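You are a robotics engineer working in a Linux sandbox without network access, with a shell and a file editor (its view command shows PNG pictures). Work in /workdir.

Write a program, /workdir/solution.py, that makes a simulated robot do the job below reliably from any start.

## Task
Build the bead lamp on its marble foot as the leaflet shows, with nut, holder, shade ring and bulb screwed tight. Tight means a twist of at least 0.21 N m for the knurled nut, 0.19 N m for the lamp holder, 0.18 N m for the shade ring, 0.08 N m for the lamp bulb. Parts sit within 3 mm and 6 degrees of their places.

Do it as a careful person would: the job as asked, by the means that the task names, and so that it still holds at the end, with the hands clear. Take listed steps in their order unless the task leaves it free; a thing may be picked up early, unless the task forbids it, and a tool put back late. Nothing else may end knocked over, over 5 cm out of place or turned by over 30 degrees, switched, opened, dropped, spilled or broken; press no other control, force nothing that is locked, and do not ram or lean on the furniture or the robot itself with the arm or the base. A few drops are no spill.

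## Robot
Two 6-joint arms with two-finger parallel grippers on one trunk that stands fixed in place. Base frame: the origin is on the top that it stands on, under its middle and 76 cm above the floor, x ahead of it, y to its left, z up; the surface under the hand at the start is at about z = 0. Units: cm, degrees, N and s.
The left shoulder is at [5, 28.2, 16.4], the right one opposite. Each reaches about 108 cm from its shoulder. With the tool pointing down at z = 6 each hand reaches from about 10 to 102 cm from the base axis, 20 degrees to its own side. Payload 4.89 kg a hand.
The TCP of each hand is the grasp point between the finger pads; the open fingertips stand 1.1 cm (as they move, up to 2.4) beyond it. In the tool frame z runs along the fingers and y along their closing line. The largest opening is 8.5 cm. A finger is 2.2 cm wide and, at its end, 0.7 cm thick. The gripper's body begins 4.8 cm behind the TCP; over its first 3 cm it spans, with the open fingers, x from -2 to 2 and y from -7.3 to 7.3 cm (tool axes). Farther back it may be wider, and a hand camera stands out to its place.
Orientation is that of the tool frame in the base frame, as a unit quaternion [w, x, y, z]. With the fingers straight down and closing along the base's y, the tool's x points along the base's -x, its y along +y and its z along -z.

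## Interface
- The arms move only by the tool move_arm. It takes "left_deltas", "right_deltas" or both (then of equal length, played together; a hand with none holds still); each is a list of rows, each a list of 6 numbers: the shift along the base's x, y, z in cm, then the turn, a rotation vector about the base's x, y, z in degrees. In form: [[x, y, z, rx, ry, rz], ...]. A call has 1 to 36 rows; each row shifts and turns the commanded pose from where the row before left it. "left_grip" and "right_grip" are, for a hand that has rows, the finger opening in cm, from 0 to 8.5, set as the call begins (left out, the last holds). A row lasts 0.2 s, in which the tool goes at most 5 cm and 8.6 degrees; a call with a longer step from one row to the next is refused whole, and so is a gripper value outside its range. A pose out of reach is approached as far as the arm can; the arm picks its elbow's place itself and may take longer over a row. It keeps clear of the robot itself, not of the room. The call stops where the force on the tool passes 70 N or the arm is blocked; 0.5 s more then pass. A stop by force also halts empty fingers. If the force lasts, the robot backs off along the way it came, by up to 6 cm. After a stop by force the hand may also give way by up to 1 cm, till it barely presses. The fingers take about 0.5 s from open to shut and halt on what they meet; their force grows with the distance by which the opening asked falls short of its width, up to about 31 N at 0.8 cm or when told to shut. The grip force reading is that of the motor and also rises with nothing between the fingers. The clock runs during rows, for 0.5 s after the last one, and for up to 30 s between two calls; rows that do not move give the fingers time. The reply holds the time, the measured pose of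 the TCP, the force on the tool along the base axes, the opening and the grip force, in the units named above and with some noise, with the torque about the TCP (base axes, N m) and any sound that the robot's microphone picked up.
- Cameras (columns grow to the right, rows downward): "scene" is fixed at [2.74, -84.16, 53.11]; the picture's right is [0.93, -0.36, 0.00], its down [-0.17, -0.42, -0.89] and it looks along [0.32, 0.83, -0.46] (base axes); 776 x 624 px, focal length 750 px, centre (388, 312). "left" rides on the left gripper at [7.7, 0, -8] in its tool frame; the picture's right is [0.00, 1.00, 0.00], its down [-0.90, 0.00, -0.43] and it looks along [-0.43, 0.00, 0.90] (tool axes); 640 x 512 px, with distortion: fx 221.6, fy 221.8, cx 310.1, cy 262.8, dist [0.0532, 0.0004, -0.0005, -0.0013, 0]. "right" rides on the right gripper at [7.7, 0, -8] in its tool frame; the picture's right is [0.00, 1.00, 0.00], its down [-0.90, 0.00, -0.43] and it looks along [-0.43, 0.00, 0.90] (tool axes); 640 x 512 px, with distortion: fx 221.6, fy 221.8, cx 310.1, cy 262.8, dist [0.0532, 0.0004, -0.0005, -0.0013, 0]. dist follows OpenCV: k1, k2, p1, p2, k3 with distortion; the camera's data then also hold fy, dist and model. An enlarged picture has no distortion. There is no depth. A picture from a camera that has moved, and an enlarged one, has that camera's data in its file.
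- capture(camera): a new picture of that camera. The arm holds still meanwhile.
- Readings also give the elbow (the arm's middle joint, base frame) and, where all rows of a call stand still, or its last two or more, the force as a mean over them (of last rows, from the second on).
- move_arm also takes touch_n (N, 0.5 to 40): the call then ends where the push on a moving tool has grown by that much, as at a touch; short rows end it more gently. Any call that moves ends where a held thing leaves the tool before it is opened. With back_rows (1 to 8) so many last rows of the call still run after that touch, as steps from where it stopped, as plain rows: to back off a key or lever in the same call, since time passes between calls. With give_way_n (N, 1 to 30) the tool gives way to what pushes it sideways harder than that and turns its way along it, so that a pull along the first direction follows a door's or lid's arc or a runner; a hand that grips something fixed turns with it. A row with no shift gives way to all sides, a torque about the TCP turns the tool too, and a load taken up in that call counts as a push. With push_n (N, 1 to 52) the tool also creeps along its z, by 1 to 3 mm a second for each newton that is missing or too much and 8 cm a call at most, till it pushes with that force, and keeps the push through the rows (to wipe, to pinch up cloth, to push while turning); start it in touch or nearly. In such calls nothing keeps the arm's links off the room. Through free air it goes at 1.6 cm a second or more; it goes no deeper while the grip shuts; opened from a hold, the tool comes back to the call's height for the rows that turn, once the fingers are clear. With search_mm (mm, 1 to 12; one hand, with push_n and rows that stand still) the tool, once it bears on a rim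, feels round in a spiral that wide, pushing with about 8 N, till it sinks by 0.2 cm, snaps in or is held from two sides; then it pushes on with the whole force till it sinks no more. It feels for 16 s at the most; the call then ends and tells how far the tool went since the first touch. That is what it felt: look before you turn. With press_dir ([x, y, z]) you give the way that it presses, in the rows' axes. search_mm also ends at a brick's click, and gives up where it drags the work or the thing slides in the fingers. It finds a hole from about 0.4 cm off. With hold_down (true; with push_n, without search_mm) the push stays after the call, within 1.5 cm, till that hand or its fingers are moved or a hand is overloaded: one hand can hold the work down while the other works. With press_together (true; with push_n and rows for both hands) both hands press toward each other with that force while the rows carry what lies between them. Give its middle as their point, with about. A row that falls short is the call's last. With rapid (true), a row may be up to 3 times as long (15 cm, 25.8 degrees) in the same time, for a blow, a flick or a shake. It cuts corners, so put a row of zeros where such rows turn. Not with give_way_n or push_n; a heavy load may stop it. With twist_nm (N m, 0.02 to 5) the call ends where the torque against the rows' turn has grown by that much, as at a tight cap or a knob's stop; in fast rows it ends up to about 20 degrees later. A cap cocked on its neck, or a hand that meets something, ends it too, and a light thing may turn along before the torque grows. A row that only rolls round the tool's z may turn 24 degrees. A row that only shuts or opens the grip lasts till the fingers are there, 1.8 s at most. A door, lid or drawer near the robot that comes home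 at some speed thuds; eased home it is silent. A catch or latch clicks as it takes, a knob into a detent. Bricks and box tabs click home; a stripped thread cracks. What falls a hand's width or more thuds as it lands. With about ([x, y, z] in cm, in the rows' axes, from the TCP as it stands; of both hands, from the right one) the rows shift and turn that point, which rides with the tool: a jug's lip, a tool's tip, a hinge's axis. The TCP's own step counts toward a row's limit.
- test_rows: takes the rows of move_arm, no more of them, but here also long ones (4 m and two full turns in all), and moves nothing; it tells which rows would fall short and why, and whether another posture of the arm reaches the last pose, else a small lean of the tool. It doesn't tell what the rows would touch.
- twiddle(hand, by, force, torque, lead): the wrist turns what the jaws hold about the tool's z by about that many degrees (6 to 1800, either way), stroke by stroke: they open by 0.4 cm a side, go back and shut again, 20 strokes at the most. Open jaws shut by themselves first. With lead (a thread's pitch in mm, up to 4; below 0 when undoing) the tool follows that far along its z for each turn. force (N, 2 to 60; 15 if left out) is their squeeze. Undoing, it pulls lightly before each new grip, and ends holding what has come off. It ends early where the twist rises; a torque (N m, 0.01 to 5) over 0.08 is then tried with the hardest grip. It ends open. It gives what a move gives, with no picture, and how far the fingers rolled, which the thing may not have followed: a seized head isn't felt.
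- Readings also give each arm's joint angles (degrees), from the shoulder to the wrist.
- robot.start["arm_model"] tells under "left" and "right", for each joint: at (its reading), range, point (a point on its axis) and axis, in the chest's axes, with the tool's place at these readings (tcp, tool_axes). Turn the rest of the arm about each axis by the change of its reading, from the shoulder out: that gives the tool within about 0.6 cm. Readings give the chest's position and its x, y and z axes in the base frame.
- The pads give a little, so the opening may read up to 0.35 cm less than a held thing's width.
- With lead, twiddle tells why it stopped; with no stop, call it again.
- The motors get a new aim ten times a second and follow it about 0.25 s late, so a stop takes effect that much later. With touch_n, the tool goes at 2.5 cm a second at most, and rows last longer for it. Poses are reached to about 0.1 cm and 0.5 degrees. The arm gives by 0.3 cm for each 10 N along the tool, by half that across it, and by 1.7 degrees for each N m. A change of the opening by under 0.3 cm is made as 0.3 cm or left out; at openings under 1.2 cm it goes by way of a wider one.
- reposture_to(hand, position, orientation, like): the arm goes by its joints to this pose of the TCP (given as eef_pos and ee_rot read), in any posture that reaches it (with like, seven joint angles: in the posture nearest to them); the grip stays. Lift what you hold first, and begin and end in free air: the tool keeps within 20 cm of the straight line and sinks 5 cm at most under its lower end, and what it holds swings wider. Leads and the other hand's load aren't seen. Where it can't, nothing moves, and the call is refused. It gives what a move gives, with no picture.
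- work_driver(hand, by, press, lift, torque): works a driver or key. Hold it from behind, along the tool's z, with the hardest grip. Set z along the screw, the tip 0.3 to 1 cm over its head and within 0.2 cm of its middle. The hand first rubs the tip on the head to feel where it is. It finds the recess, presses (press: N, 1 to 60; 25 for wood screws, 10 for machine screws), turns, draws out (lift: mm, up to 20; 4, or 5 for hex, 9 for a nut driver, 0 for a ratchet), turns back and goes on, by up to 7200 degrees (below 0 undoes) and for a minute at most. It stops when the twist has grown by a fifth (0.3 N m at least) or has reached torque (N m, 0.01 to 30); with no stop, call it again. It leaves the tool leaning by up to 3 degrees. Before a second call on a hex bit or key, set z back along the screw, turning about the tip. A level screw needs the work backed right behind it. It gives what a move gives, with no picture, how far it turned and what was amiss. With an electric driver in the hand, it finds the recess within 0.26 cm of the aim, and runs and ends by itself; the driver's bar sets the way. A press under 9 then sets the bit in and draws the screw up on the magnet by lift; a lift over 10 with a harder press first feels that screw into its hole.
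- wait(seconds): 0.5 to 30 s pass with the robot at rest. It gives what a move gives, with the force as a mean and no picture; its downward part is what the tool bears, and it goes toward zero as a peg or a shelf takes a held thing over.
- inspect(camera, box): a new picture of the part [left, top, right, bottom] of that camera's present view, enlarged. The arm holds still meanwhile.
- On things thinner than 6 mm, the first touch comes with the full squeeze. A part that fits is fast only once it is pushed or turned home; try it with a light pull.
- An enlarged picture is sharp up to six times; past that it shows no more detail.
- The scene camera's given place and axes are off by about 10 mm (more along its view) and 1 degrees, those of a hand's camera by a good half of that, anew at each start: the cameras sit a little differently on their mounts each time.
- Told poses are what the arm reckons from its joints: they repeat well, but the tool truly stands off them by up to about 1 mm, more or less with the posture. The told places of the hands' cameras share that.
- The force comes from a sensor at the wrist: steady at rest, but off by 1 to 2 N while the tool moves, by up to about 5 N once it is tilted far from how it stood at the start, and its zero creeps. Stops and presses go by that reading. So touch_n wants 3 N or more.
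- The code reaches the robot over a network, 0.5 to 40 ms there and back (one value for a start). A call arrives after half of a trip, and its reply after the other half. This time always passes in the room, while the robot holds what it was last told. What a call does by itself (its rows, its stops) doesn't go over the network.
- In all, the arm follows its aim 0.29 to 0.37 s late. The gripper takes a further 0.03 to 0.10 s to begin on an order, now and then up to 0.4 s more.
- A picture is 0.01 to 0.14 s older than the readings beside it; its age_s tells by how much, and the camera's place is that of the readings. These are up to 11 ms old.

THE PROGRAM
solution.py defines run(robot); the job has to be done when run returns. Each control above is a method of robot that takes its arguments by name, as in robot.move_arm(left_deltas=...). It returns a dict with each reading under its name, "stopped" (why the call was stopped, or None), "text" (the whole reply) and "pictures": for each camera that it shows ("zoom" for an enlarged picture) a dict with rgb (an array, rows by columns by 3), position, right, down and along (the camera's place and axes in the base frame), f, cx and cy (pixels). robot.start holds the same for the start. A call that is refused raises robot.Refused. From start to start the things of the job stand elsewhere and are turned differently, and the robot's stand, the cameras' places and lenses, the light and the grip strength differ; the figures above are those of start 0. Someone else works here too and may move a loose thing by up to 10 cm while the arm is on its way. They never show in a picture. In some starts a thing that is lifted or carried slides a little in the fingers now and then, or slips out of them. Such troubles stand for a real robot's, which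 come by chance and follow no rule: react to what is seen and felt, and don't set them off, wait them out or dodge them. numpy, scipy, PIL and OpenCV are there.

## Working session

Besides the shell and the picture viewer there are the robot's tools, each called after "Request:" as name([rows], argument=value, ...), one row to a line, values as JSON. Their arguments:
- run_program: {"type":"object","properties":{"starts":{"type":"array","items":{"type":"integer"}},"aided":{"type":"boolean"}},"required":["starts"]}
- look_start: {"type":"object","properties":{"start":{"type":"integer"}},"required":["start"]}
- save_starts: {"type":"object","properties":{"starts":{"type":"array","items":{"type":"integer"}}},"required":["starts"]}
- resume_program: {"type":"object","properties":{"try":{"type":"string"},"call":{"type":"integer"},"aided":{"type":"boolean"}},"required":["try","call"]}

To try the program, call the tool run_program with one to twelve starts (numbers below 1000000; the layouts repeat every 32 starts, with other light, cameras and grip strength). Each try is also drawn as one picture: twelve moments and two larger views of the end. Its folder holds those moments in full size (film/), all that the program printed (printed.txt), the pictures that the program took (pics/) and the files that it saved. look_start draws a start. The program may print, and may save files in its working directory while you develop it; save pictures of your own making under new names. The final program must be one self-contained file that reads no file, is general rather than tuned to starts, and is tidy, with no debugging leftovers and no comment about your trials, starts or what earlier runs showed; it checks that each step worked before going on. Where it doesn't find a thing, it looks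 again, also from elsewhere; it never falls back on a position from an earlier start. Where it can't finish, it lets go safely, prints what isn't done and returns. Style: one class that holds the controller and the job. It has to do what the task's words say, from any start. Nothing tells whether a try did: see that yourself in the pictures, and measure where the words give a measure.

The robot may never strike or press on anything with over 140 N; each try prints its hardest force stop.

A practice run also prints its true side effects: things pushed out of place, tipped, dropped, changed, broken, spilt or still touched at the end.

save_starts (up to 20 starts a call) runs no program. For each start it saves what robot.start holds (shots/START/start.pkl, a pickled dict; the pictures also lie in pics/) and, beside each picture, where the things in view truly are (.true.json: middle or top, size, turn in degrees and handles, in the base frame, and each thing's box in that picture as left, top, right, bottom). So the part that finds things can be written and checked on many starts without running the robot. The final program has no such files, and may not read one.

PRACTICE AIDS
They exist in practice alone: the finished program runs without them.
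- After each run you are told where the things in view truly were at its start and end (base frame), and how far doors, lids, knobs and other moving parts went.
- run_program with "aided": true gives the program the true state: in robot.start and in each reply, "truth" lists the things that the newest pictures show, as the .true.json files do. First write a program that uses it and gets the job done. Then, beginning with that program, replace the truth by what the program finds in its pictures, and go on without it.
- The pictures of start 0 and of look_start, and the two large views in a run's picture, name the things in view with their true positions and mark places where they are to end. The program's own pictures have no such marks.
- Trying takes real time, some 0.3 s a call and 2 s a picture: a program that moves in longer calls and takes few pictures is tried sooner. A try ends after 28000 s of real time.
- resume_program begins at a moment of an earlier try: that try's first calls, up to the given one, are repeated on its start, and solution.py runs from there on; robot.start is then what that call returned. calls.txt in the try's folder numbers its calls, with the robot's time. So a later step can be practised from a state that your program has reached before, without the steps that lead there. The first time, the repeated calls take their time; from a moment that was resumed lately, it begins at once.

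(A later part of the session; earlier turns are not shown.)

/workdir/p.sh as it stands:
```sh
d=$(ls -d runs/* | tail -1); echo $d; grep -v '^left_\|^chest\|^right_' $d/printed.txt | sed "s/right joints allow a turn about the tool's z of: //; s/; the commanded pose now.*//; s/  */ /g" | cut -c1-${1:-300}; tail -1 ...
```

Request:
run_program(starts=[37,48,33,42], aided=true)

```text
start 37: the program ran to its end; ended at 1386 s after 809 calls; force stops 0; side effects: none; picture: runs/021_start37/film.png
truly, at the start (base frame, cm): lamp collar middle [36.7, -9.8, 1.4], turned -93.0 degrees; oak bead middle [22.5, -18.6, 2.1], turned -33.0 degrees; lamp spacer middle [22.6, 14.8, 1.3], turned -93.0 degrees; teal bead middle [22.2, 8.6, 1.9], turned -93.0 degrees; lamp spacer middle [21.9, 2.1, 1.3], turned -93.0 degrees; red bead middle [23.2, 26.7, 1.7], turned -93.0 degrees; shade dish middle [23.0, -29.3, 1.4], turned -93.0 degrees; opal shade middle [35.2, -34.0, 4.5], turned -145.0 degrees; shade lid middle [35.9, -19.0, 2.2], turned -93.0 degrees; knurled nut middle [23.5, 32.9, 1.3], turned -93.0 degrees; lamp holder middle [22.9, 20.6, 2.4], turned -93.0 degrees; shade ring middle [21.6, -11.2, 1.6], turned -93.0 degrees; lamp bulb middle [29.0, -10.1, 3.6], turned -93.0 degrees; teapot lid middle [59.5, 25.7, 12.9], turned 107.0 degrees; leaflet middle [58.0, -24.8, 13.3], turned -84.0 degrees; teapot middle [59.6, 25.4, 5.9], turned 107.0 degrees
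truly, at the end (base frame, cm): lamp collar middle [32.7, 0.4, 2.3], turned -133.0 degrees; oak bead middle [32.6, 0.5, 4.2], turned -8.0 degrees; lamp spacer middle [32.7, 0.5, 9.0], turned -148.0 degrees; teal bead middle [32.6, 0.5, 7.5], turned -144.0 degrees; lamp spacer middle [32.6, 0.4, 5.9], turned -155.0 degrees; red bead middle [32.6, 0.4, 10.3], turned -148.0 degrees; shade dish middle [32.7, 0.5, 14.3], turned -85.0 degrees; opal shade middle [32.7, 0.4, 17.6], turned -146.0 degrees; shade lid middle [32.7, 0.4, 21.9], turned -94.0 degrees; knurled nut middle [32.6, 0.4, 11.7], turned -9.0 degrees; lamp bulb middle [32.6, 0.4, 16.6], turned -89.0 degrees
5.94 -18.96   4.67] yaw-0 lean0>] -> True right o1.61 <lid [-0.04  0.    2.54] t0.0 s0.58>
[1366|3604] check_hold [] -> True <lid [-0.05  0.06  2.54] t0.0 s0.59> TRUE d[ 0.    0.13 -0.04] t0
[1366|3605] spot [<shade [32.71  0.49 17.65] t0.0 s0.00>, <v>, [<foot [32.71  0.49  6.55] t0.0 s0.00>, <col -> <shade [32.74  0.52 17.65] t0.0 s0.64> 
[1366|3605] sight_guide [lid] -> True [32.74  0.52] TRUE d[0.04 0.12 0.05] t0
[1371|3610] lifting_force [] -> 0.80 
[1375|3615]   act move_arm right [32.67, 0.49, 24.47] F [-0.2, -0.5, 1.8] Mz 0.03 o 1.61 stopped in row 14 (right hand): touch; the commanded pose now lies on the row's line, as far along as the tool got
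[1375|3615] enter [lid, [[-1.  0.  0.]
 [ 0.  1.  0.]
 [ 0.  0. -1.]]] -> None underside 20.58
[1380|3621] spot [<lid [32.74  0.52 22.1 ] t0.0 s0.00>, <v>, [<foot [32.74  0.52  6.55] t0.0 s0.00>, <colla -> <lid [32.6   0.54 22.1 ] t0.0 s0.56> 
[1380|3621] in_place [lid] -> True  TRUE d[-0.1   0.14  0.2 ] t0
lid: done
cpu 110.962380024

start 48: the program ran to its end; ended at 1402 s after 1048 calls; force stops 0; side effects: none; picture: runs/021_start48/film.png
truly, at the start (base frame, cm): lamp collar middle [34.4, -13.1, 1.4], turned -96.0 degrees; oak bead middle [23.5, -21.0, 2.1], turned -110.0 degrees; lamp spacer middle [21.8, 12.2, 1.3], turned -96.0 degrees; teal bead middle [21.1, 6.1, 1.9], turned -96.0 degrees; lamp spacer middle [20.4, -0.4, 1.3], turned -96.0 degrees; red bead middle [22.3, 23.7, 1.7], turned 71.0 degrees; shade dish middle [19.0, -30.8, 1.4], turned -70.0 degrees; opal shade middle [33.8, -39.9, 4.2], turned -145.0 degrees; shade lid middle [33.1, -22.2, 2.2], turned -96.0 degrees; knurled nut middle [23.9, 30.3, 1.3], turned -96.0 degrees; lamp holder middle [22.5, 18.0, 2.4], turned -96.0 degrees; shade ring middle [19.3, -13.6, 1.6], turned -96.0 degrees; lamp bulb middle [26.7, -13.0, 3.6], turned -96.0 degrees; teapot lid middle [59.3, 20.9, 12.9], turned 104.0 degrees; leaflet middle [55.3, -29.4, 13.3], turned -91.0 degrees; lid middle [65.2, 0.8, 10.7], turned 84.0 degrees
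truly, at the end (base frame, cm): lamp collar middle [30.6, -2.8, 2.3], turned -137.0 degrees; oak bead middle [30.6, -2.8, 4.2], turned -131.0 degrees; lamp spacer middle [30.6, -2.9, 9.0], turned -149.0 degrees; teal bead middle [30.6, -2.9, 7.5], turned -133.0 degrees; lamp spacer middle [30.5, -2.8, 5.9], turned -148.0 degrees; red bead middle [30.6, -2.8, 10.3], turned 107.0 degrees; shade dish middle [30.5, -2.8, 14.3], turned -89.0 degrees; opal shade middle [30.5, -2.7, 17.6], turned -60.0 degrees; shade lid middle [30.5, -2.7, 21.9], turned -81.0 degrees; knurled nut middle [30.5, -2.9, 11.7], turned 30.0 degrees
truly, parts that move: kettle lid turns from 0 (shut) to 82 (open) degrees: -0 at the start, -0 to -0 on the way, -0 at the end
 33.08 -22.22   4.67] yaw-15 lean0>] -> True right o1.55 <lid [0.05 0.   2.54] t0.1 s0.60>
[1382|3809] check_hold [] -> True <lid [0.04 0.01 2.54] t0.1 s0.62> TRUE d[ 0.01  0.04 -0.03] t0
[1382|3810] spot [<shade [30.4  -2.74 17.65] t0.0 s0.00>, <v>, [<foot [30.4  -2.74  6.55] t0.0 s0.00>, <col -> <shade [30.41 -2.71 17.65] t0.0 s0.66> 
[1382|3810] sight_guide [lid] -> True [30.41 -2.71] TRUE d[-0.09 -0.01  0.05] t0
[1387|3814] lifting_force [] -> 0.30 
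[1390|3819]   act move_arm right [30.46, -2.71, 24.45] F [0.0, -1.8, 1.8] Mz 0.02 o 1.55 stopped in row 14 (right hand): touch; the commanded pose now lies on the row's line, as far along as the tool got
[1390|3819] enter [lid, [[-1.  0.  0.]
 [ 0.  1.  0.]
 [ 0.  0. -1.]]] -> None underside 20.56
[1396|3824] spot [<lid [30.41 -2.71 22.1 ] t0.0 s0.00>, <v>, [<foot [30.41 -2.71  6.55] t0.0 s0.00>, <colla -> <lid [30.23 -2.65 22.1 ] t0.0 s0.55> 
[1396|3825] in_place [lid] -> True  TRUE d[-0.27  0.05  0.2 ] t0
lid: done
cpu 105.381970569

start 33: the program ran to its end; ended at 1394 s after 943 calls; force stops 0; side effects: none; picture: runs/021_start33/film.png
truly, at the start (base frame, cm): lamp collar middle [39.6, -6.9, 1.4], turned -81.0 degrees; oak bead middle [31.1, -18.3, 2.1], turned 84.0 degrees; lamp spacer middle [17.0, 14.5, 1.1], turned -25.0 degrees; teal bead middle [21.7, 8.1, 1.9], turned -81.0 degrees; lamp spacer middle [19.6, -1.1, 1.0], turned -149.0 degrees; red bead middle [16.4, 24.4, 1.7], turned -82.0 degrees; shade dish middle [30.1, -28.8, 1.4], turned -81.0 degrees; opal shade middle [45.3, -28.9, 4.5], turned 10.0 degrees; shade lid middle [40.7, -16.1, 2.2], turned -81.0 degrees; knurled nut middle [18.0, 32.3, 1.3], turned -81.0 degrees; lamp holder middle [22.6, 22.6, 2.4], turned -47.0 degrees; shade ring middle [22.7, -12.1, 1.6], turned -6.0 degrees; lamp bulb middle [32.1, -8.8, 3.6], turned -81.0 degrees; lid middle [65.6, 14.5, 10.7], turned 99.0 degrees; teapot lid middle [54.7, 32.4, 12.9], turned 119.0 degrees; tea tin middle [65.6, 14.5, 5.7], turned 99.0 degrees
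truly, at the end (base frame, cm): lamp collar middle [33.1, 1.8, 2.3], turned -44.0 degrees; oak bead middle [33.0, 1.9, 4.2], turned 70.0 degrees; teal bead middle [33.1, 1.9, 7.5], turned -110.0 degrees; red bead middle [33.1, 1.9, 10.3], turned -98.0 degrees; shade dish middle [30.1, -28.8, 1.4], turned -81.0 degrees; opal shade middle [45.3, -28.9, 4.5], turned 10.0 degrees; shade lid middle [40.7, -16.1, 2.2], turned -81.0 degrees; knurled nut middle [33.1, 1.9, 11.7], turned -18.0 degrees; lamp holder middle [33.1, 1.9, 14.4], turned -155.0 degrees; shade ring middle [22.7, -12.1, 1.6], turned -6.0 degrees; lamp bulb middle [32.1, -8.8, 3.6], turned -81.0 degrees
truly, parts that move: kettle lid turns from 0 (shut) to 82 (open) degrees: -0 at the start, -0 to -0 on the way, -0 at the end
33.06  2.01 11.7 ] t0.0 s0.65> 
[1014|2986] sight_guide [holder] -> True [33.05  2.04] TRUE d[-0.05  0.04  0.  ] t0
[1018|2997] lifting_force [] -> 0.40 
[1020|3003]   act move_arm right [33.11, 2.0, 17.08] F [0.5, 0.1, 0.3] Mz 0.01 o 2.64 stopped in row 8 (right hand): touch; the commanded pose now lies on the row's line, as far along as the tool got
[1026|3022]   act move_arm right [33.07, 2.02, 17.03] F [3.3, -5.5, 3.6] Mz 0.03 o 2.64 
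[1029|3030] lifting_force [] -> -0.90 
[1030|3034] start_thread [0.40] -> False 12.93
Setback: the hand fell short
[1034|3049]   act move_arm right [32.97, 2.12, 20.27] F [0.7, -0.2, 0.1] Mz -0.04 o 0.0 stopped in row 3 (right hand): the held thing left the tool
Setback: the holder has slipped out
Setback: the holder is not to be seen
Setback: the holder is not to be seen
Setback: the holder is not to be seen
Setback: the holder is not to be seen
Stopped: the holder is not to be seen. Not done: holder, dish, ring, bulb, shade, lid.
cpu 248.370301995

start 42: the program ran to its end; ended at 1977 s after 1312 calls; force stops 0; side effects: none; picture: runs/021_start42/film.png
truly, at the start (base frame, cm): lamp collar middle [39.2, -5.0, 1.4], turned -81.0 degrees; oak bead middle [29.1, -16.3, 2.1], turned 52.0 degrees; lamp spacer middle [20.2, 16.0, 1.3], turned -81.0 degrees; teal bead middle [21.2, 9.9, 1.9], turned -81.0 degrees; lamp spacer middle [22.2, 3.5, 1.3], turned -81.0 degrees; red bead middle [14.2, 27.2, 1.4], turned -59.0 degrees; shade dish middle [29.9, -27.0, 1.4], turned -81.0 degrees; opal shade middle [45.1, -26.5, 4.5], turned 128.0 degrees; shade lid middle [40.4, -14.1, 2.2], turned -81.0 degrees; knurled nut middle [21.8, 33.9, 0.9], turned 66.0 degrees; lamp holder middle [14.7, 20.7, 2.1], turned 96.0 degrees; shade ring middle [22.5, -8.8, 1.6], turned -105.0 degrees; lamp bulb middle [31.7, -6.9, 3.6], turned -81.0 degrees; leaflet middle [63.3, -14.8, 13.3], turned -86.0 degrees; teapot lid middle [54.0, 34.5, 12.9], turned 119.0 degrees; lid middle [65.1, 16.7, 10.7], turned 99.0 degrees
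truly, at the end (base frame, cm): lamp collar middle [32.7, 3.6, 2.3], turned -132.0 degrees; oak bead middle [32.7, 3.6, 4.2], turned 42.0 degrees; teal bead middle [32.7, 3.7, 7.5], turned -47.0 degrees; shade dish middle [32.7, 3.5, 14.3], turned -37.0 degrees; opal shade middle [45.1, -26.5, 4.5], turned 128.0 degrees; shade lid middle [40.4, -14.1, 2.2], turned -81.0 degrees; lamp holder middle [32.7, 3.6, 14.1], turned 141.0 degrees; shade ring middle [32.7, 3.6, 15.2], turned 145.0 degrees; lamp bulb middle [31.7, -6.9, 3.6], turned -81.0 degrees
truly, parts that move: kettle lid turns from 0 (shut) to 82 (open) degrees: -0 at the start, -0 to -0 on the way, -0 at the end
 [ring] -> None shade(45,-26 t0 s0.54) lid(40,-14 t0 s0.50) bulb(32,-7 t7 s0.78) ring(45,-40 t25 s0.35)
[1357|3222] examine [<ring [ 45.45 -40.47   1.65] t25.2 s0.35>, <[ 45.46 -40.59   3.92] yaw-75 lean0>] -> [None, <v>] 
The ring is not where it was.
[1383|3274] survey [ring] -> None shade(45,-26 t0 s0.54) lid(40,-14 t0 s0.50) ring(39,48 t29 s0.32)
[1422|3326] examine [<ring [39.35 47.63  1.63] t29.4 s0.32>, <[39.34 47.48  3.94] yaw90 lean0>] -> [None, <v>] 
The ring is not where it was.
[1432|3352] survey [ring] -> None shade(45,-26 t0 s0.54) lid(40,-14 t0 s0.50) bulb(32,-7 t7 s0.79) ring(45,-40 t25 s0.36)
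[1460|3376] examine [<ring [ 45.47 -40.45   1.65] t25.3 s0.36>, <[ 45.49 -40.58   3.91] yaw-75 lean0>] -> [None, <v>] 
The ring is not where it was.
Setback: the ring is not to be seen
Setback: the ring is not to be seen
Setback: the ring is not to be seen
Setback: the ring is not to be seen
Stopped: the ring is not to be seen. Not done: ring, bulb, shade, lid.
cpu 645.198766885
```

```bash
cd /workdir && grep -v -e '] spot ' -e '^ \[' runs/021_start37/printed.txt | cut -c1-215 | sed -n 1,200p | sed 's/the commanded pose now.*//' 
```

```text
[13|18] find_foot [] -> None <foot [32.04  0.28  6.55] t0.0 s0.00>
[38|43] calibrate [] -> None right [-0.31  0.12  0.72 -0.04  0.41 -0.25]
[46|174] survey [] -> None ring(22,-11 t0 s0.79) spacer(23,15 t14 s0.79) bulb(29,-10 t2 s0.78) shade(35,-34 t0 s0.70) spacer(22,2 t27 s0.66) nut(24,33 t3 s0.64) holder(23,21 t0 s0.62) lid(36,-19 t2 s0.60) collar(37,
[81|202] examine [<collar [36.8  -9.81  1.35] t1.1 s0.59>, <[36.8  -9.81  3.16] yaw45 lean0>] -> [<collar [36.74 -9.75  1.35] t0.0 s0.73>, <v>]  TRUE d[ 0.04  0.05 -0.05] t0
[91|214]   act move_arm right [36.72, -9.72, 6.19] F [-0.2, 0.3, -0.9] Mz 0.02 o 0.37 stopped in row 4 (right hand): the held thing left the tool
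[95|217] close_on [<collar [36.74 -9.75  1.35] t0.0 s0.73>, <[36.74 -9.75  3.15] yaw45 lean0>] -> False right o5.84 None
[103|231] survey [collar] -> None ring(22,-11 t0 s0.79) spacer(23,15 t14 s0.79) bulb(29,-10 t2 s0.78) shade(35,-34 t0 s0.70) spacer(22,2 t27 s0.66) nut(24,33 t3 s0.64) holder(23,21 t0 s0.62) lid(36,-19 t2 s0.60) dis
[113|242] examine [<collar [36.77 -9.78  1.33] t1.5 s0.59>, <[36.77 -9.78  3.14] yaw45 lean0>] -> [<collar [36.67 -9.74  1.35] t0.0 s0.75>, <v>]  TRUE d[-0.03  0.06 -0.05] t0
[122|253] close_on [<collar [36.67 -9.74  1.35] t0.0 s0.75>, <[36.67 -9.74  3.15] yaw45 lean0>] -> True right o4.07 <collar [-0.02  0.    1.78] t0.2 s0.75>
[126|260] check_hold [] -> True <collar [-0.04  0.06  1.78] t0.2 s0.60> TRUE d[0.04 0.13 0.02] t1
[126|261] sight_guide [collar] -> True [32.24  0.31] TRUE d[ 0.04  0.11 -0.05] t0
[130|267] lifting_force [] -> -0.60 
[138|277] enter [collar, [[-1.  0.  0.]
[143|283] in_place [collar] -> True  TRUE d[ 0.02  0.09 -0.05] t0
collar: done
[148|289] examine [<oak bead [ 22.61 -18.59   2.14] t0.8 s0.55>, <[ 22.6  -18.59   2.97] yaw-30 lean0>] -> [<oak bead [ 22.59 -18.53   2.1 ] t0.0 s0.68>, <v>]  TRUE d[0.09 0.07 0.  ] t0
[157|299] close_on [<oak bead [ 22.59 -18.53   2.1 ] t0.0 s0.68>, <[ 22.59 -18.53   2.92] yaw-30 lean0>] -> True right o5.57 <oak bead [0.01 0.   0.8 ] t0.0 s0.68>
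[162|306] check_hold [] -> True <oak bead [-0.05  0.05  0.8 ] t0.0 s0.62> TRUE d[0.04 0.11 0.02] t0
[162|307] sight_guide [oak bead] -> True [32.23  0.31] TRUE d[-0.07  0.11 -0.05] t0
[166|311] lifting_force [] -> -0.20 
[173|320] enter [oak bead, [[-1.  0.  0.]
[178|326] in_place [oak bead] -> True  TRUE d[0.05 0.   0.  ] t0
oak bead: done
Setback: there is no clear way for the hand
[190|340] examine [<spacer [21.86  1.91  1.28] t26.7 s0.66>, <[21.88  1.94  3.63] yaw60 lean0>] -> [<spacer [21.89  2.1   1.25] t0.0 s0.81>, <v>]  TRUE d[-0.01  0.   -0.05] t0
[200|351] close_on [<spacer [21.89  2.1   1.25] t0.0 s0.81>, <[21.89  2.1   3.34] yaw60 lean0>] -> True right o2.37 <spacer [-0.02  0.    2.13] t0.1 s0.81>
[204|358] check_hold [] -> True <spacer [-0.07  0.04  2.13] t0.1 s0.66> TRUE d[0.01 0.08 0.02] t0
[204|359] sight_guide [spacer] -> True [32.25  0.32] TRUE d[0.05 0.02 0.  ] t0
[207|364] lifting_force [] -> -0.30 
[215|374] enter [spacer, [[-1.  0.  0.]
[221|381] in_place [spacer] -> True  TRUE d[ 0.03 -0.01 -0.05] t0
spacer: done
[226|387] examine [<teal bead [22.29  8.6   1.83] t2.1 s0.54>, <[22.28  8.59  3.09] yaw30 lean0>] -> [<teal bead [22.25  8.65  1.9 ] t0.0 s0.66>, <v>]  TRUE d[-0.05  0.05  0.  ] t0
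[235|399] close_on [<teal bead [22.25  8.65  1.9 ] t0.0 s0.66>, <[22.25  8.65  3.12] yaw45 lean0>] -> True right o4.28 <teal bead [-0.04  0.    1.31] t0.3 s0.66>
[239|405] check_hold [] -> True <teal bead [0.01 0.04 1.31] t0.3 s0.53> TRUE d[0.05 0.09 0.  ] t0
[239|406] sight_guide [teal bead] -> True [32.18  0.32] TRUE d[-0.02  0.02 -0.05] t0
[243|411] lifting_force [] -> 0.00 
[250|420] enter [teal bead, [[-1.  0.  0.]
[256|426] in_place [teal bead] -> True  TRUE d[0.04 0.02 0.  ] t0
teal bead: done
[261|433] examine [<spacer [22.51 14.75  1.21] t13.7 s0.79>, <[22.53 14.75  3.43] yaw45 lean0>] -> [<spacer [22.56 14.85  1.25] t0.0 s0.79>, <v>]  TRUE d[-0.04  0.05 -0.05] t0
[273|445] close_on [<spacer [22.56 14.85  1.25] t0.0 s0.79>, <[22.56 14.85  3.34] yaw45 lean0>] -> True right o2.32 <spacer [0.04 0.   2.06] t0.2 s0.79>
[277|452] check_hold [] -> True <spacer [0.09 0.02 2.06] t0.2 s0.62> TRUE d[0.05 0.11 0.05] t0
[277|453] sight_guide [spacer] -> True [32.22  0.31] TRUE d[0.02 0.01 0.  ] t0
[281|458] lifting_force [] -> 0.10 
[287|466] enter [spacer, [[-1.  0.  0.]
[292|472] in_place [spacer] -> True  TRUE d[ 0.02  0.05 -0.05] t0
spacer: done
[297|479] examine [<red bead [23.22 26.79  1.59] t2.4 s0.53>, <[23.23 26.79  3.2 ] yaw45 lean0>] -> [<red bead [23.16 26.82  1.65] t0.0 s0.72>, <v>]  TRUE d[-0.04  0.12 -0.05] t0
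[306|489] close_on [<red bead [23.16 26.82  1.65] t0.0 s0.72>, <[23.16 26.82  3.23] yaw45 lean0>] -> True right o3.4 <red bead [-0.02  0.    1.62] t0.2 s0.72>
[311|496] check_hold [] -> True <red bead [0.03 0.04 1.62] t0.2 s0.58> TRUE d[ 0.03  0.07 -0.01] t0
[311|497] sight_guide [red bead] -> True [32.25  0.31] TRUE d[-0.05  0.01 -0.05] t0
[315|502] lifting_force [] -> 0.30 
[320|510] enter [red bead, [[-1.  0.  0.]
[325|516] in_place [red bead] -> True  TRUE d[0.07 0.01 0.05] t0
red bead: done
[331|522] examine [<nut [23.52 33.    1.29] t2.5 s0.64>, <[23.53 32.99  3.46] yaw-30 lean0>] -> [<nut [23.5  33.01  1.3 ] t0.0 s0.66>, <v>]  TRUE d[0.   0.11 0.  ] t0
[340|532] close_on [<nut [23.5  33.01  1.3 ] t0.0 s0.66>, <[23.5  33.01  3.45] yaw-30 lean0>] -> True right o2.83 <nut [0.02 0.   2.09] t0.2 s0.66>
[344|539] check_hold [] -> True <nut [0.05 0.03 2.09] t0.2 s0.77> TRUE d[-0.02 -0.02  0.05] t1
[344|540] sight_guide [nut] -> True [32.24  0.2 ] TRUE d[ 0.04 -0.1   0.05] t0
[352|557]   act move_arm left [33.62, 5.62, 3.78] F [-8.4, -0.1, 31.1] Mz 0.02 o 0.0 
[354|567] check_hold [] -> True <nut [0.   0.01 2.09] t0.2 s0.74> TRUE d[-0.04  0.01  0.08] t0
[354|569] sight_guide [nut] -> True [32.23  0.3 ] TRUE d[0.03 0.1  0.05] t0
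[358|583] lifting_force [] -> -0.60 
[362|599]   act move_arm right [32.24, 0.29, 14.76] F [0.4, 0.2, 0.1] Mz 0.03 o 2.81 stopped in row 15 (right hand): touch; 
[367|628]   act move_arm right [32.24, 0.3, 14.64] F [-0.4, 0.2, 3.2] Mz 0.06 o 2.76 
[370|642] lifting_force [] -> -2.90 
[371|648] start_thread [-0.60] -> True 12.05
[371|648] enter [nut, [[-0. -1.  0.]
[435|939]   act twiddle right [32.2, 0.26, 13.72] F [0.0, 0.1, 0.2] Mz 0.02 o 4.16 fingers rolled: 900.0 strokes: 6
[498|1228]   act twiddle right [32.24, 0.28, 13.81] F [-0.1, -0.2, 0.0] Mz 0.01 o 4.16 fingers rolled: 900.0 strokes: 6
[524|1328]   act twiddle right [32.25, 0.31, 13.9] F [0.4, -0.4, 0.0] Mz 0.01 o 4.16 fingers rolled: 128.0 strokes: 3 stopped: the twist at the wrist rose to the torque asked for
0.01 0.06 0.18 0.14 0.20 0.16 0.20 0.16 0.19 0.16 0.20 0.17 0.23 0.18 0.22 0.20 0.21 nut: bears a twist of 0.20 N m
[605|1624]   act twiddle right [32.22, 0.29, 13.98] F [-0.1, -0.3, -0.2] Mz 0.01 o 4.23 fingers rolled: 0.0 strokes: 2 stopped: the twist at the wrist rose to the torque asked for
0.01 -0.00 0.22 0.25 0.23 0.22 0.26 0.20 0.24 0.25 0.24 0.27 0.26 0.26 0.22 0.26 0.25 nut: bears a twist of 0.24 N m
[686|1901]   act twiddle right [32.25, 0.23, 13.95] F [0.0, -0.5, 0.3] Mz 0.02 o 4.37 fingers rolled: 0.0 strokes: 2 stopped: the twist at the wrist rose to the torque asked for
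0.03 0.04 0.24 0.27 0.27 0.28 0.25 0.30 nut: bears a twist of 0.27 N m
[724|2030] in_place [nut] -> True  TRUE d[0.04 0.12 0.  ] t0
nut: done
[734|2046] examine [<holder [22.91 20.62  2.33] t0.4 s0.62>, <[22.91 20.62  4.85] yaw-0 lean0>] -> [<holder [22.86 20.63  2.4 ] t0.0 s0.61>, <v>]  TRUE d[-0.04  0.03  0.  ] t0
[744|2058] close_on [<holder [22.86 20.63  2.4 ] t0.0 s0.61>, <[22.86 20.63  4.91] yaw-0 lean0>] -> True right o2.71 <holder [0.03 0.   2.59] t0.1 s0.61>
[748|2065] check_hold [] -> True <holder [0.03 0.03 2.59] t0.1 s0.50> TRUE d[ 0.01  0.06 -0.01] t0
[748|2066] sight_guide [holder] -> True [32.19  0.27] TRUE d[-0.01  0.07  0.  ] t0
[756|2081]   act move_arm left [33.64, 5.72, 3.77] F [-8.3, -0.1, 30.8] Mz -0.03 o 0.0 
[758|2089] check_hold [] -> True <holder [0.02 0.02 2.59] t0.1 s0.53> TRUE d[-0.04  0.07  0.  ] t0
[758|2090] sight_guide [holder] -> True [32.2   0.27] TRUE d[0.   0.07 0.  ] t0
[762|2103] lifting_force [] -> 0.60 
[764|2111]   act move_arm right [32.21, 0.34, 17.12] F [0.4, 0.4, 0.5] Mz 0.03 o 2.71 stopped in row 8 (right hand): touch; 
[770|2132]   act move_arm right [32.21, 0.23, 17.05] F [-0.2, -0.2, 3.4] Mz 0.06 o 2.71 
[772|2140] lifting_force [] -> -2.90 
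[773|2144] start_thread [0.60] -> True 12.86
[773|2144] enter [holder, [[-0. -1.  0.]
[845|2387]   act twiddle right [32.21, 0.25, 16.58] F [-0.3, 0.0, 0.8] Mz 0.03 o 4.0 fingers rolled: 844.0 strokes: 7 stopped: the twist at the wrist rose to the torque asked for
0.02 0.02 0.21 0.23 0.24 0.28 holder: bears a twist of 0.26 N m
[874|2490] in_place [holder] -> True  TRUE d[0.04 0.13 0.  ] t0
holder: done
[885|2507] examine [<dish [ 23.19 -29.35   1.45] t14.5 s0.57>, <[ 24.29 -25.49   3.87] yaw-15 lean0>] -> [<dish [ 23.02 -29.31   1.4 ] t0.0 s0.66>, <v>]  TRUE d[ 0.02 -0.01  0.  ] t0
[895|2521] close_on [<dish [ 23.02 -29.31   1.4 ] t0.0 s0.66>, <[ 24.05 -25.45   3.69] yaw-15 lean0>] -> True right o0.37 <dish [-0.01 -4.02  2.29] t0.2 s0.66>
[900|2530] check_hold [] -> True <dish [-0.   -3.86  2.29] t0.2 s0.55> TRUE d[0.04 0.02 0.01] t0
[900|2531] sight_guide [dish] -> True [32.21  0.31] TRUE d[0.01 0.11 0.  ] t0
[906|2540] lifting_force [] -> 0.60 
[911|2548] enter [dish, [[-1.  0.  0.]
[916|2554] in_place [dish] -> True  TRUE d[ 0.03  0.14 -0.  ] t0
dish: done
[921|2561] examine [<ring [ 21.69 -11.22   1.62] t0.4 s0.79>, <[ 21.69 -11.22   3.66] yaw-0 lean0>] -> [<ring [ 21.67 -11.2    1.6 ] t0.0 s0.75>, <v>]  TRUE d[0.07 0.   0.  ] t0
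[930|2572] close_on [<ring [ 21.67 -11.2    1.6 ] t0.0 s0.75>, <[ 21.67 -11.2    3.63] yaw-0 lean0>] -> True right o4.0 <ring [0.01 0.   2.04] t0.1 s0.75>
[935|2581] check_hold [] -> True <ring [-0.01  0.02  2.04] t0.1 s0.69> TRUE d[0.03 0.15 0.  ] t0
[935|2582] sight_guide [ring] -> True [32.21  0.28] TRUE d[ 0.01  0.08 -0.  ] t0
[943|2598]   act move_arm left [33.54, 5.66, 3.79] F [-8.7, 0.0, 27.2] Mz 0.09 o 0.0 
[945|2607] check_hold [] -> True <ring [-0.02  0.02  2.04] t0.1 s0.66> TRUE d[ 0.01  0.15 -0.09] t0
[945|2608] sight_guide [ring] -> True [32.2   0.28] TRUE d[-0.   -0.02 -0.  ] t0
[950|2626] lifting_force [] -> 0.70 
[954|2640]   act move_arm right [32.21, 0.32, 17.29] F [0.3, 0.3, 0.8] Mz 0.02 o 4.0 stopped in row 17 (right hand): touch; 
[960|2662]   act move_arm right [32.2, 0.25, 17.19] F [1.4, -3.6, 3.6] Mz 0.06 o 4.0 
[962|2671] lifting_force [] -> -1.90 
[964|2674] start_thread [0.70] -> True 14.35
[964|2674] enter [ring, [[-0. -1.  0.]
[1037|2908]   act twiddle right [32.23, 0.26, 16.7] F [0.3, 0.2, 0.8] Mz 0.01 o 5.89 fingers rolled: 844.0 strokes: 7 stopped: the twist at the wrist rose to the torque asked for
0.01 0.02 0.20 0.24 0.26 ring: bears a twist of 0.24 N m
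[1062|2990] in_place [ring] -> True  TRUE d[0.04 0.09 0.  ] t0
ring: done
[1075|3004] examine [<bulb [ 29.06 -10.05   3.59] t2.2 s0.78>, <[ 29.06 -10.09   5.62] yaw90 lean0>] -> [<bulb [ 28.99 -10.07   3.6 ] t0.0 s0.83>, <v>]  TRUE d[-0.01  0.03 -0.  ] t0
[1084|3012] close_on [<bulb [ 28.99 -10.07   3.6 ] t0.0 s0.83>, <[ 28.99 -10.07   5.62] yaw90 lean0>] -> True right o3.04 <bulb [0.02 0.   2.02] t0.3 s0.83>
[1088|3017] check_hold [] -> True <bulb [-0.01  0.05  2.02] t0.3 s0.58> TRUE d[-0.09  0.11 -0.01] t1
[1088|3018] sight_guide [bulb] -> True [32.2   0.27] TRUE d[0.   0.07 0.  ] t0
[1096|3030]   act move_arm left [33.59, 5.73, 3.79] F [-9.2, -0.5, 30.9] Mz 0.04 o 0.0 
[1098|3037] check_hold [] -> True <bulb [0.01 0.04 2.02] t0.3 s0.64> TRUE d[-0.09  0.1  -0.  ] t1
[1098|3038] sight_guide [bulb] -> True [32.2   0.28] TRUE d[0.   0.08 0.  ] t0
[1104|3056] lifting_force [] -> 1.40 
[1108|3067]   act move_arm right [32.22, 0.25, 19.48] F [0.5, 0.5, 0.7] Mz 0.03 o 3.04 stopped in row 15 (right hand): touch; 
[1114|3085]   act move_arm right [32.23, 0.23, 19.35] F [2.7, 0.3, 3.3] Mz 0.04 o 3.04 
[1116|3092] lifting_force [] -> -1.50 
[1117|3096] start_thread [1.40] -> True 14.53
[1117|3096] enter [bulb, [[-0. -1.  0.]
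[1193|3340]   act twiddle right [32.28, 0.25, 18.76] F [-0.2, 0.3, 0.7] Mz 0.03 o 4.44 fingers rolled: 844.0 strokes: 7 stopped: the twist at the wrist rose to the torque asked for
0.03 0.03 0.14 0.16 bulb: bears a twist of 0.12 N m
[1220|3428] in_place [bulb] -> True  TRUE d[-0.19 -0.23  0.5 ] t0
bulb: done
[1231|3443] examine [<shade [ 35.26 -33.97   4.52] t0.2 s0.70>, <[ 35.25 -33.98   6.45] yaw-0 lean0>] -> [<shade [ 35.22 -33.95   4.5 ] t0.0 s0.73>, <v>]  TRUE d[0.02 0.05 0.  ] t0
[1242|3455] close_on [<shade [ 35.22 -33.95   4.5 ] t0.0 s0.73>, <[ 35.22 -33.95   6.43] yaw-0 lean0>] -> True right o7.36 <shade [0.04 0.   1.87] t0.3 s0.73>
[1248|3464] check_hold [] -> True <shade [0.13 0.04 2.15] t0.4 s0.62> TRUE d[-0.    0.08  0.11] t1
[1248|3465] sight_guide [shade] -> True [32.46  0.19] TRUE d[ 0.26 -0.01  0.5 ] t0
[1253|3475] lifting_force [] -> 1.20 
[1255|3479]   act move_arm right [32.55, 0.19, 20.82] F [-0.3, 0.9, 1.7] Mz 0.04 o 7.36 stopped in row 8 (right hand): touch; 
[1260|3488] check_hold [] -> False <shade [0.13 0.04 2.15] t0.4 s0.62> TRUE d[0.13 0.14 0.32] t13
Setback: the shade and the lamp could not be lined up
[1267|3497] check_hold [] -> False <shade [0.13 0.04 2.15] t0.4 s0.62> TRUE d[0.16 0.13 0.27] t14
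[1274|3507]   act move_arm right [35.63, 14.19, 6.91] F [-0.2, 0.3, 1.9] Mz 0.05 o 7.36 stopped in row 10 (right hand): touch; 
[1278|3510] set_down [] -> None 
[1282|3516] examine [<shade [35.5  14.22  3.7 ] t0.0 s0.00>, <[35.5  14.22  5.63] yaw-0 lean0>] -> [<shade [35.45 14.16  3.7 ] t0.0 s0.57>, <v>]  TRUE d[-0.05  0.06  0.  ] t0
[1292|3525] close_on [<shade [35.45 14.16  3.7 ] t0.0 s0.57>, <[35.45 14.16  5.63] yaw-0 lean0>] -> True right o7.36 <shade [-0.03  0.    1.89] t0.2 s0.57>
[1296|3531] check_hold [] -> True <shade [-0.02  0.05  1.89] t0.2 s0.60> TRUE d[0.04 0.12 0.02] t0
[1296|3531] sight_guide [shade] -> True [32.65  0.52] TRUE d[0.05 0.12 0.5 ] t0
[1301|3536] lifting_force [] -> 0.20 
[1304|3539] enter [shade, [[-1.  0.  0.]
[1310|3545] in_place [shade] -> True  TRUE d[0.01 0.09 0.05] t0
shade: done
[1315|3551] examine [<lid [ 36.05 -18.95   2.26] t1.5 s0.60>, <[ 36.07 -18.95   4.8 ] yaw-0 lean0>] -> [<lid [ 35.97 -18.93   2.15] t0.0 s0.57>, <v>]  TRUE d[ 0.07  0.07 -0.05] t0
[1326|3561]   act move_arm right [36.0, -18.98, 7.69] F [0.1, 0.0, 0.0] Mz 0.0 o 0.0 stopped in row 5 (right hand): the held thing left the tool
[1330|3563] close_on [<lid [ 35.97 -18.93   2.15] t0.0 s0.57>, <[ 35.97 -18.93   4.67] yaw-0 lean0>] -> False right o3.2 None
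[1338|3578] survey [lid] -> None lid(36,-19 t1 s0.60)
[1351|3590] examine [<lid [ 36.05 -19.     2.24] t1.3 s0.60>, <[ 36.07 -18.99   4.78] yaw-0 lean0>] -> [<lid [ 35.94 -18.96   2.15] t0.0 s0.58>, <v>]  TRUE d[ 0.04  0.04 -0.05] t0
[1361|3598] close_on [<lid [ 35.94 -18.96   2.15] t0.0 s0.58>, <[ 35.94 -18.96   4.67] yaw-0 lean0>] -> True right o1.61 <lid [-0.04  0.    2.54] t0.0 s0.58>
[1366|3604] check_hold [] -> True <lid [-0.05  0.06  2.54] t0.0 s0.59> TRUE d[ 0.    0.13 -0.04] t0
[1366|3605] sight_guide [lid] -> True [32.74  0.52] TRUE d[0.04 0.12 0.05] t0
[1371|3610] lifting_force [] -> 0.80 
[1375|3615]   act move_arm right [32.67, 0.49, 24.47] F [-0.2, -0.5, 1.8] Mz 0.03 o 1.61 stopped in row 14 (right hand): touch; 
[1375|3615] enter [lid, [[-1.  0.  0.]
[1380|3621] in_place [lid] -> True  TRUE d[-0.1   0.14  0.2 ] t0
lid: done
cpu 110.962380024                                                                                                                                                                                                      
```

View /workdir/runs/021_start37/film.png

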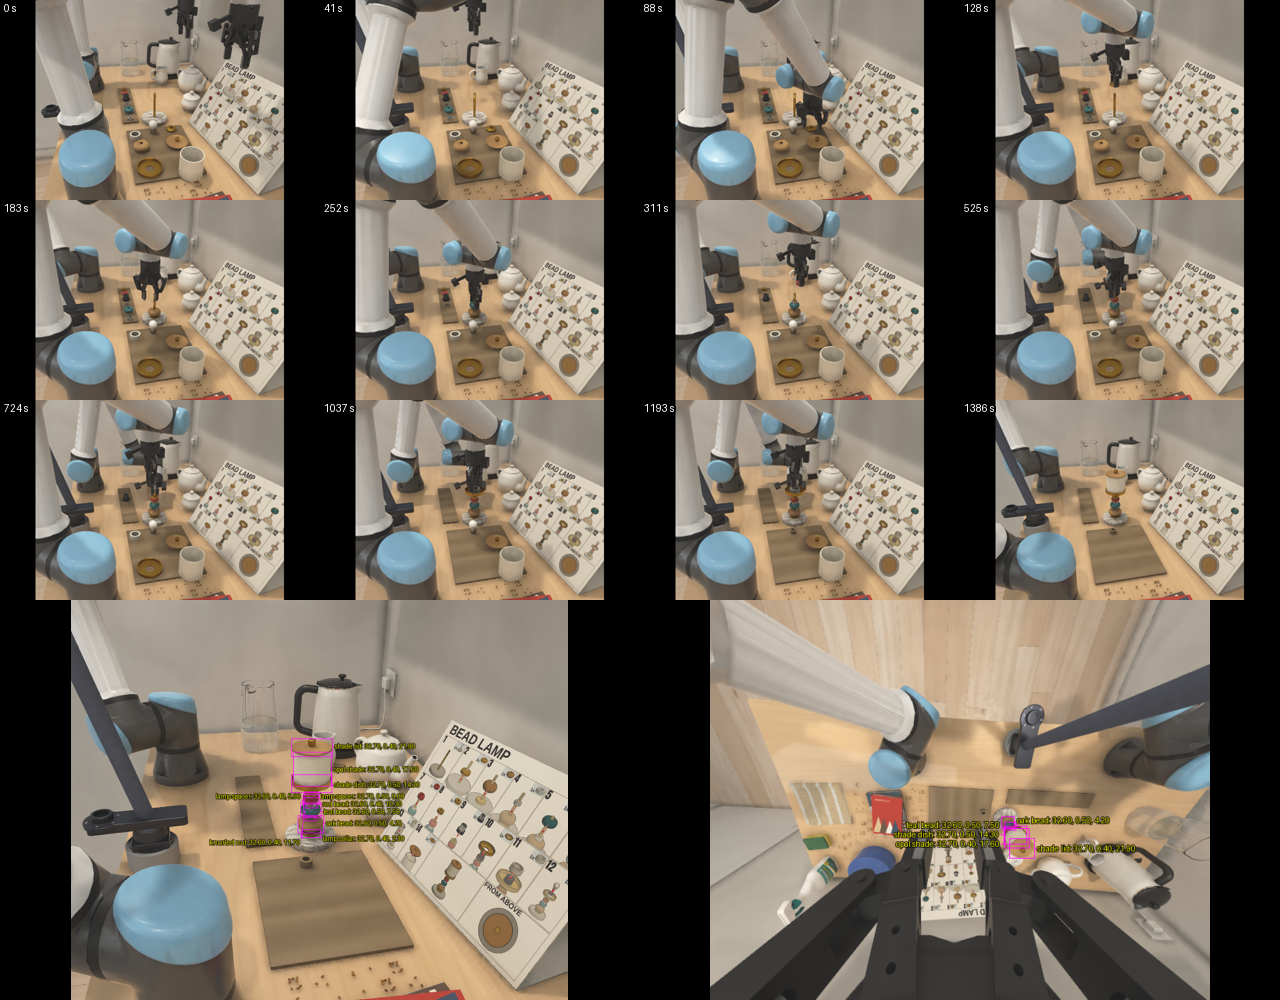

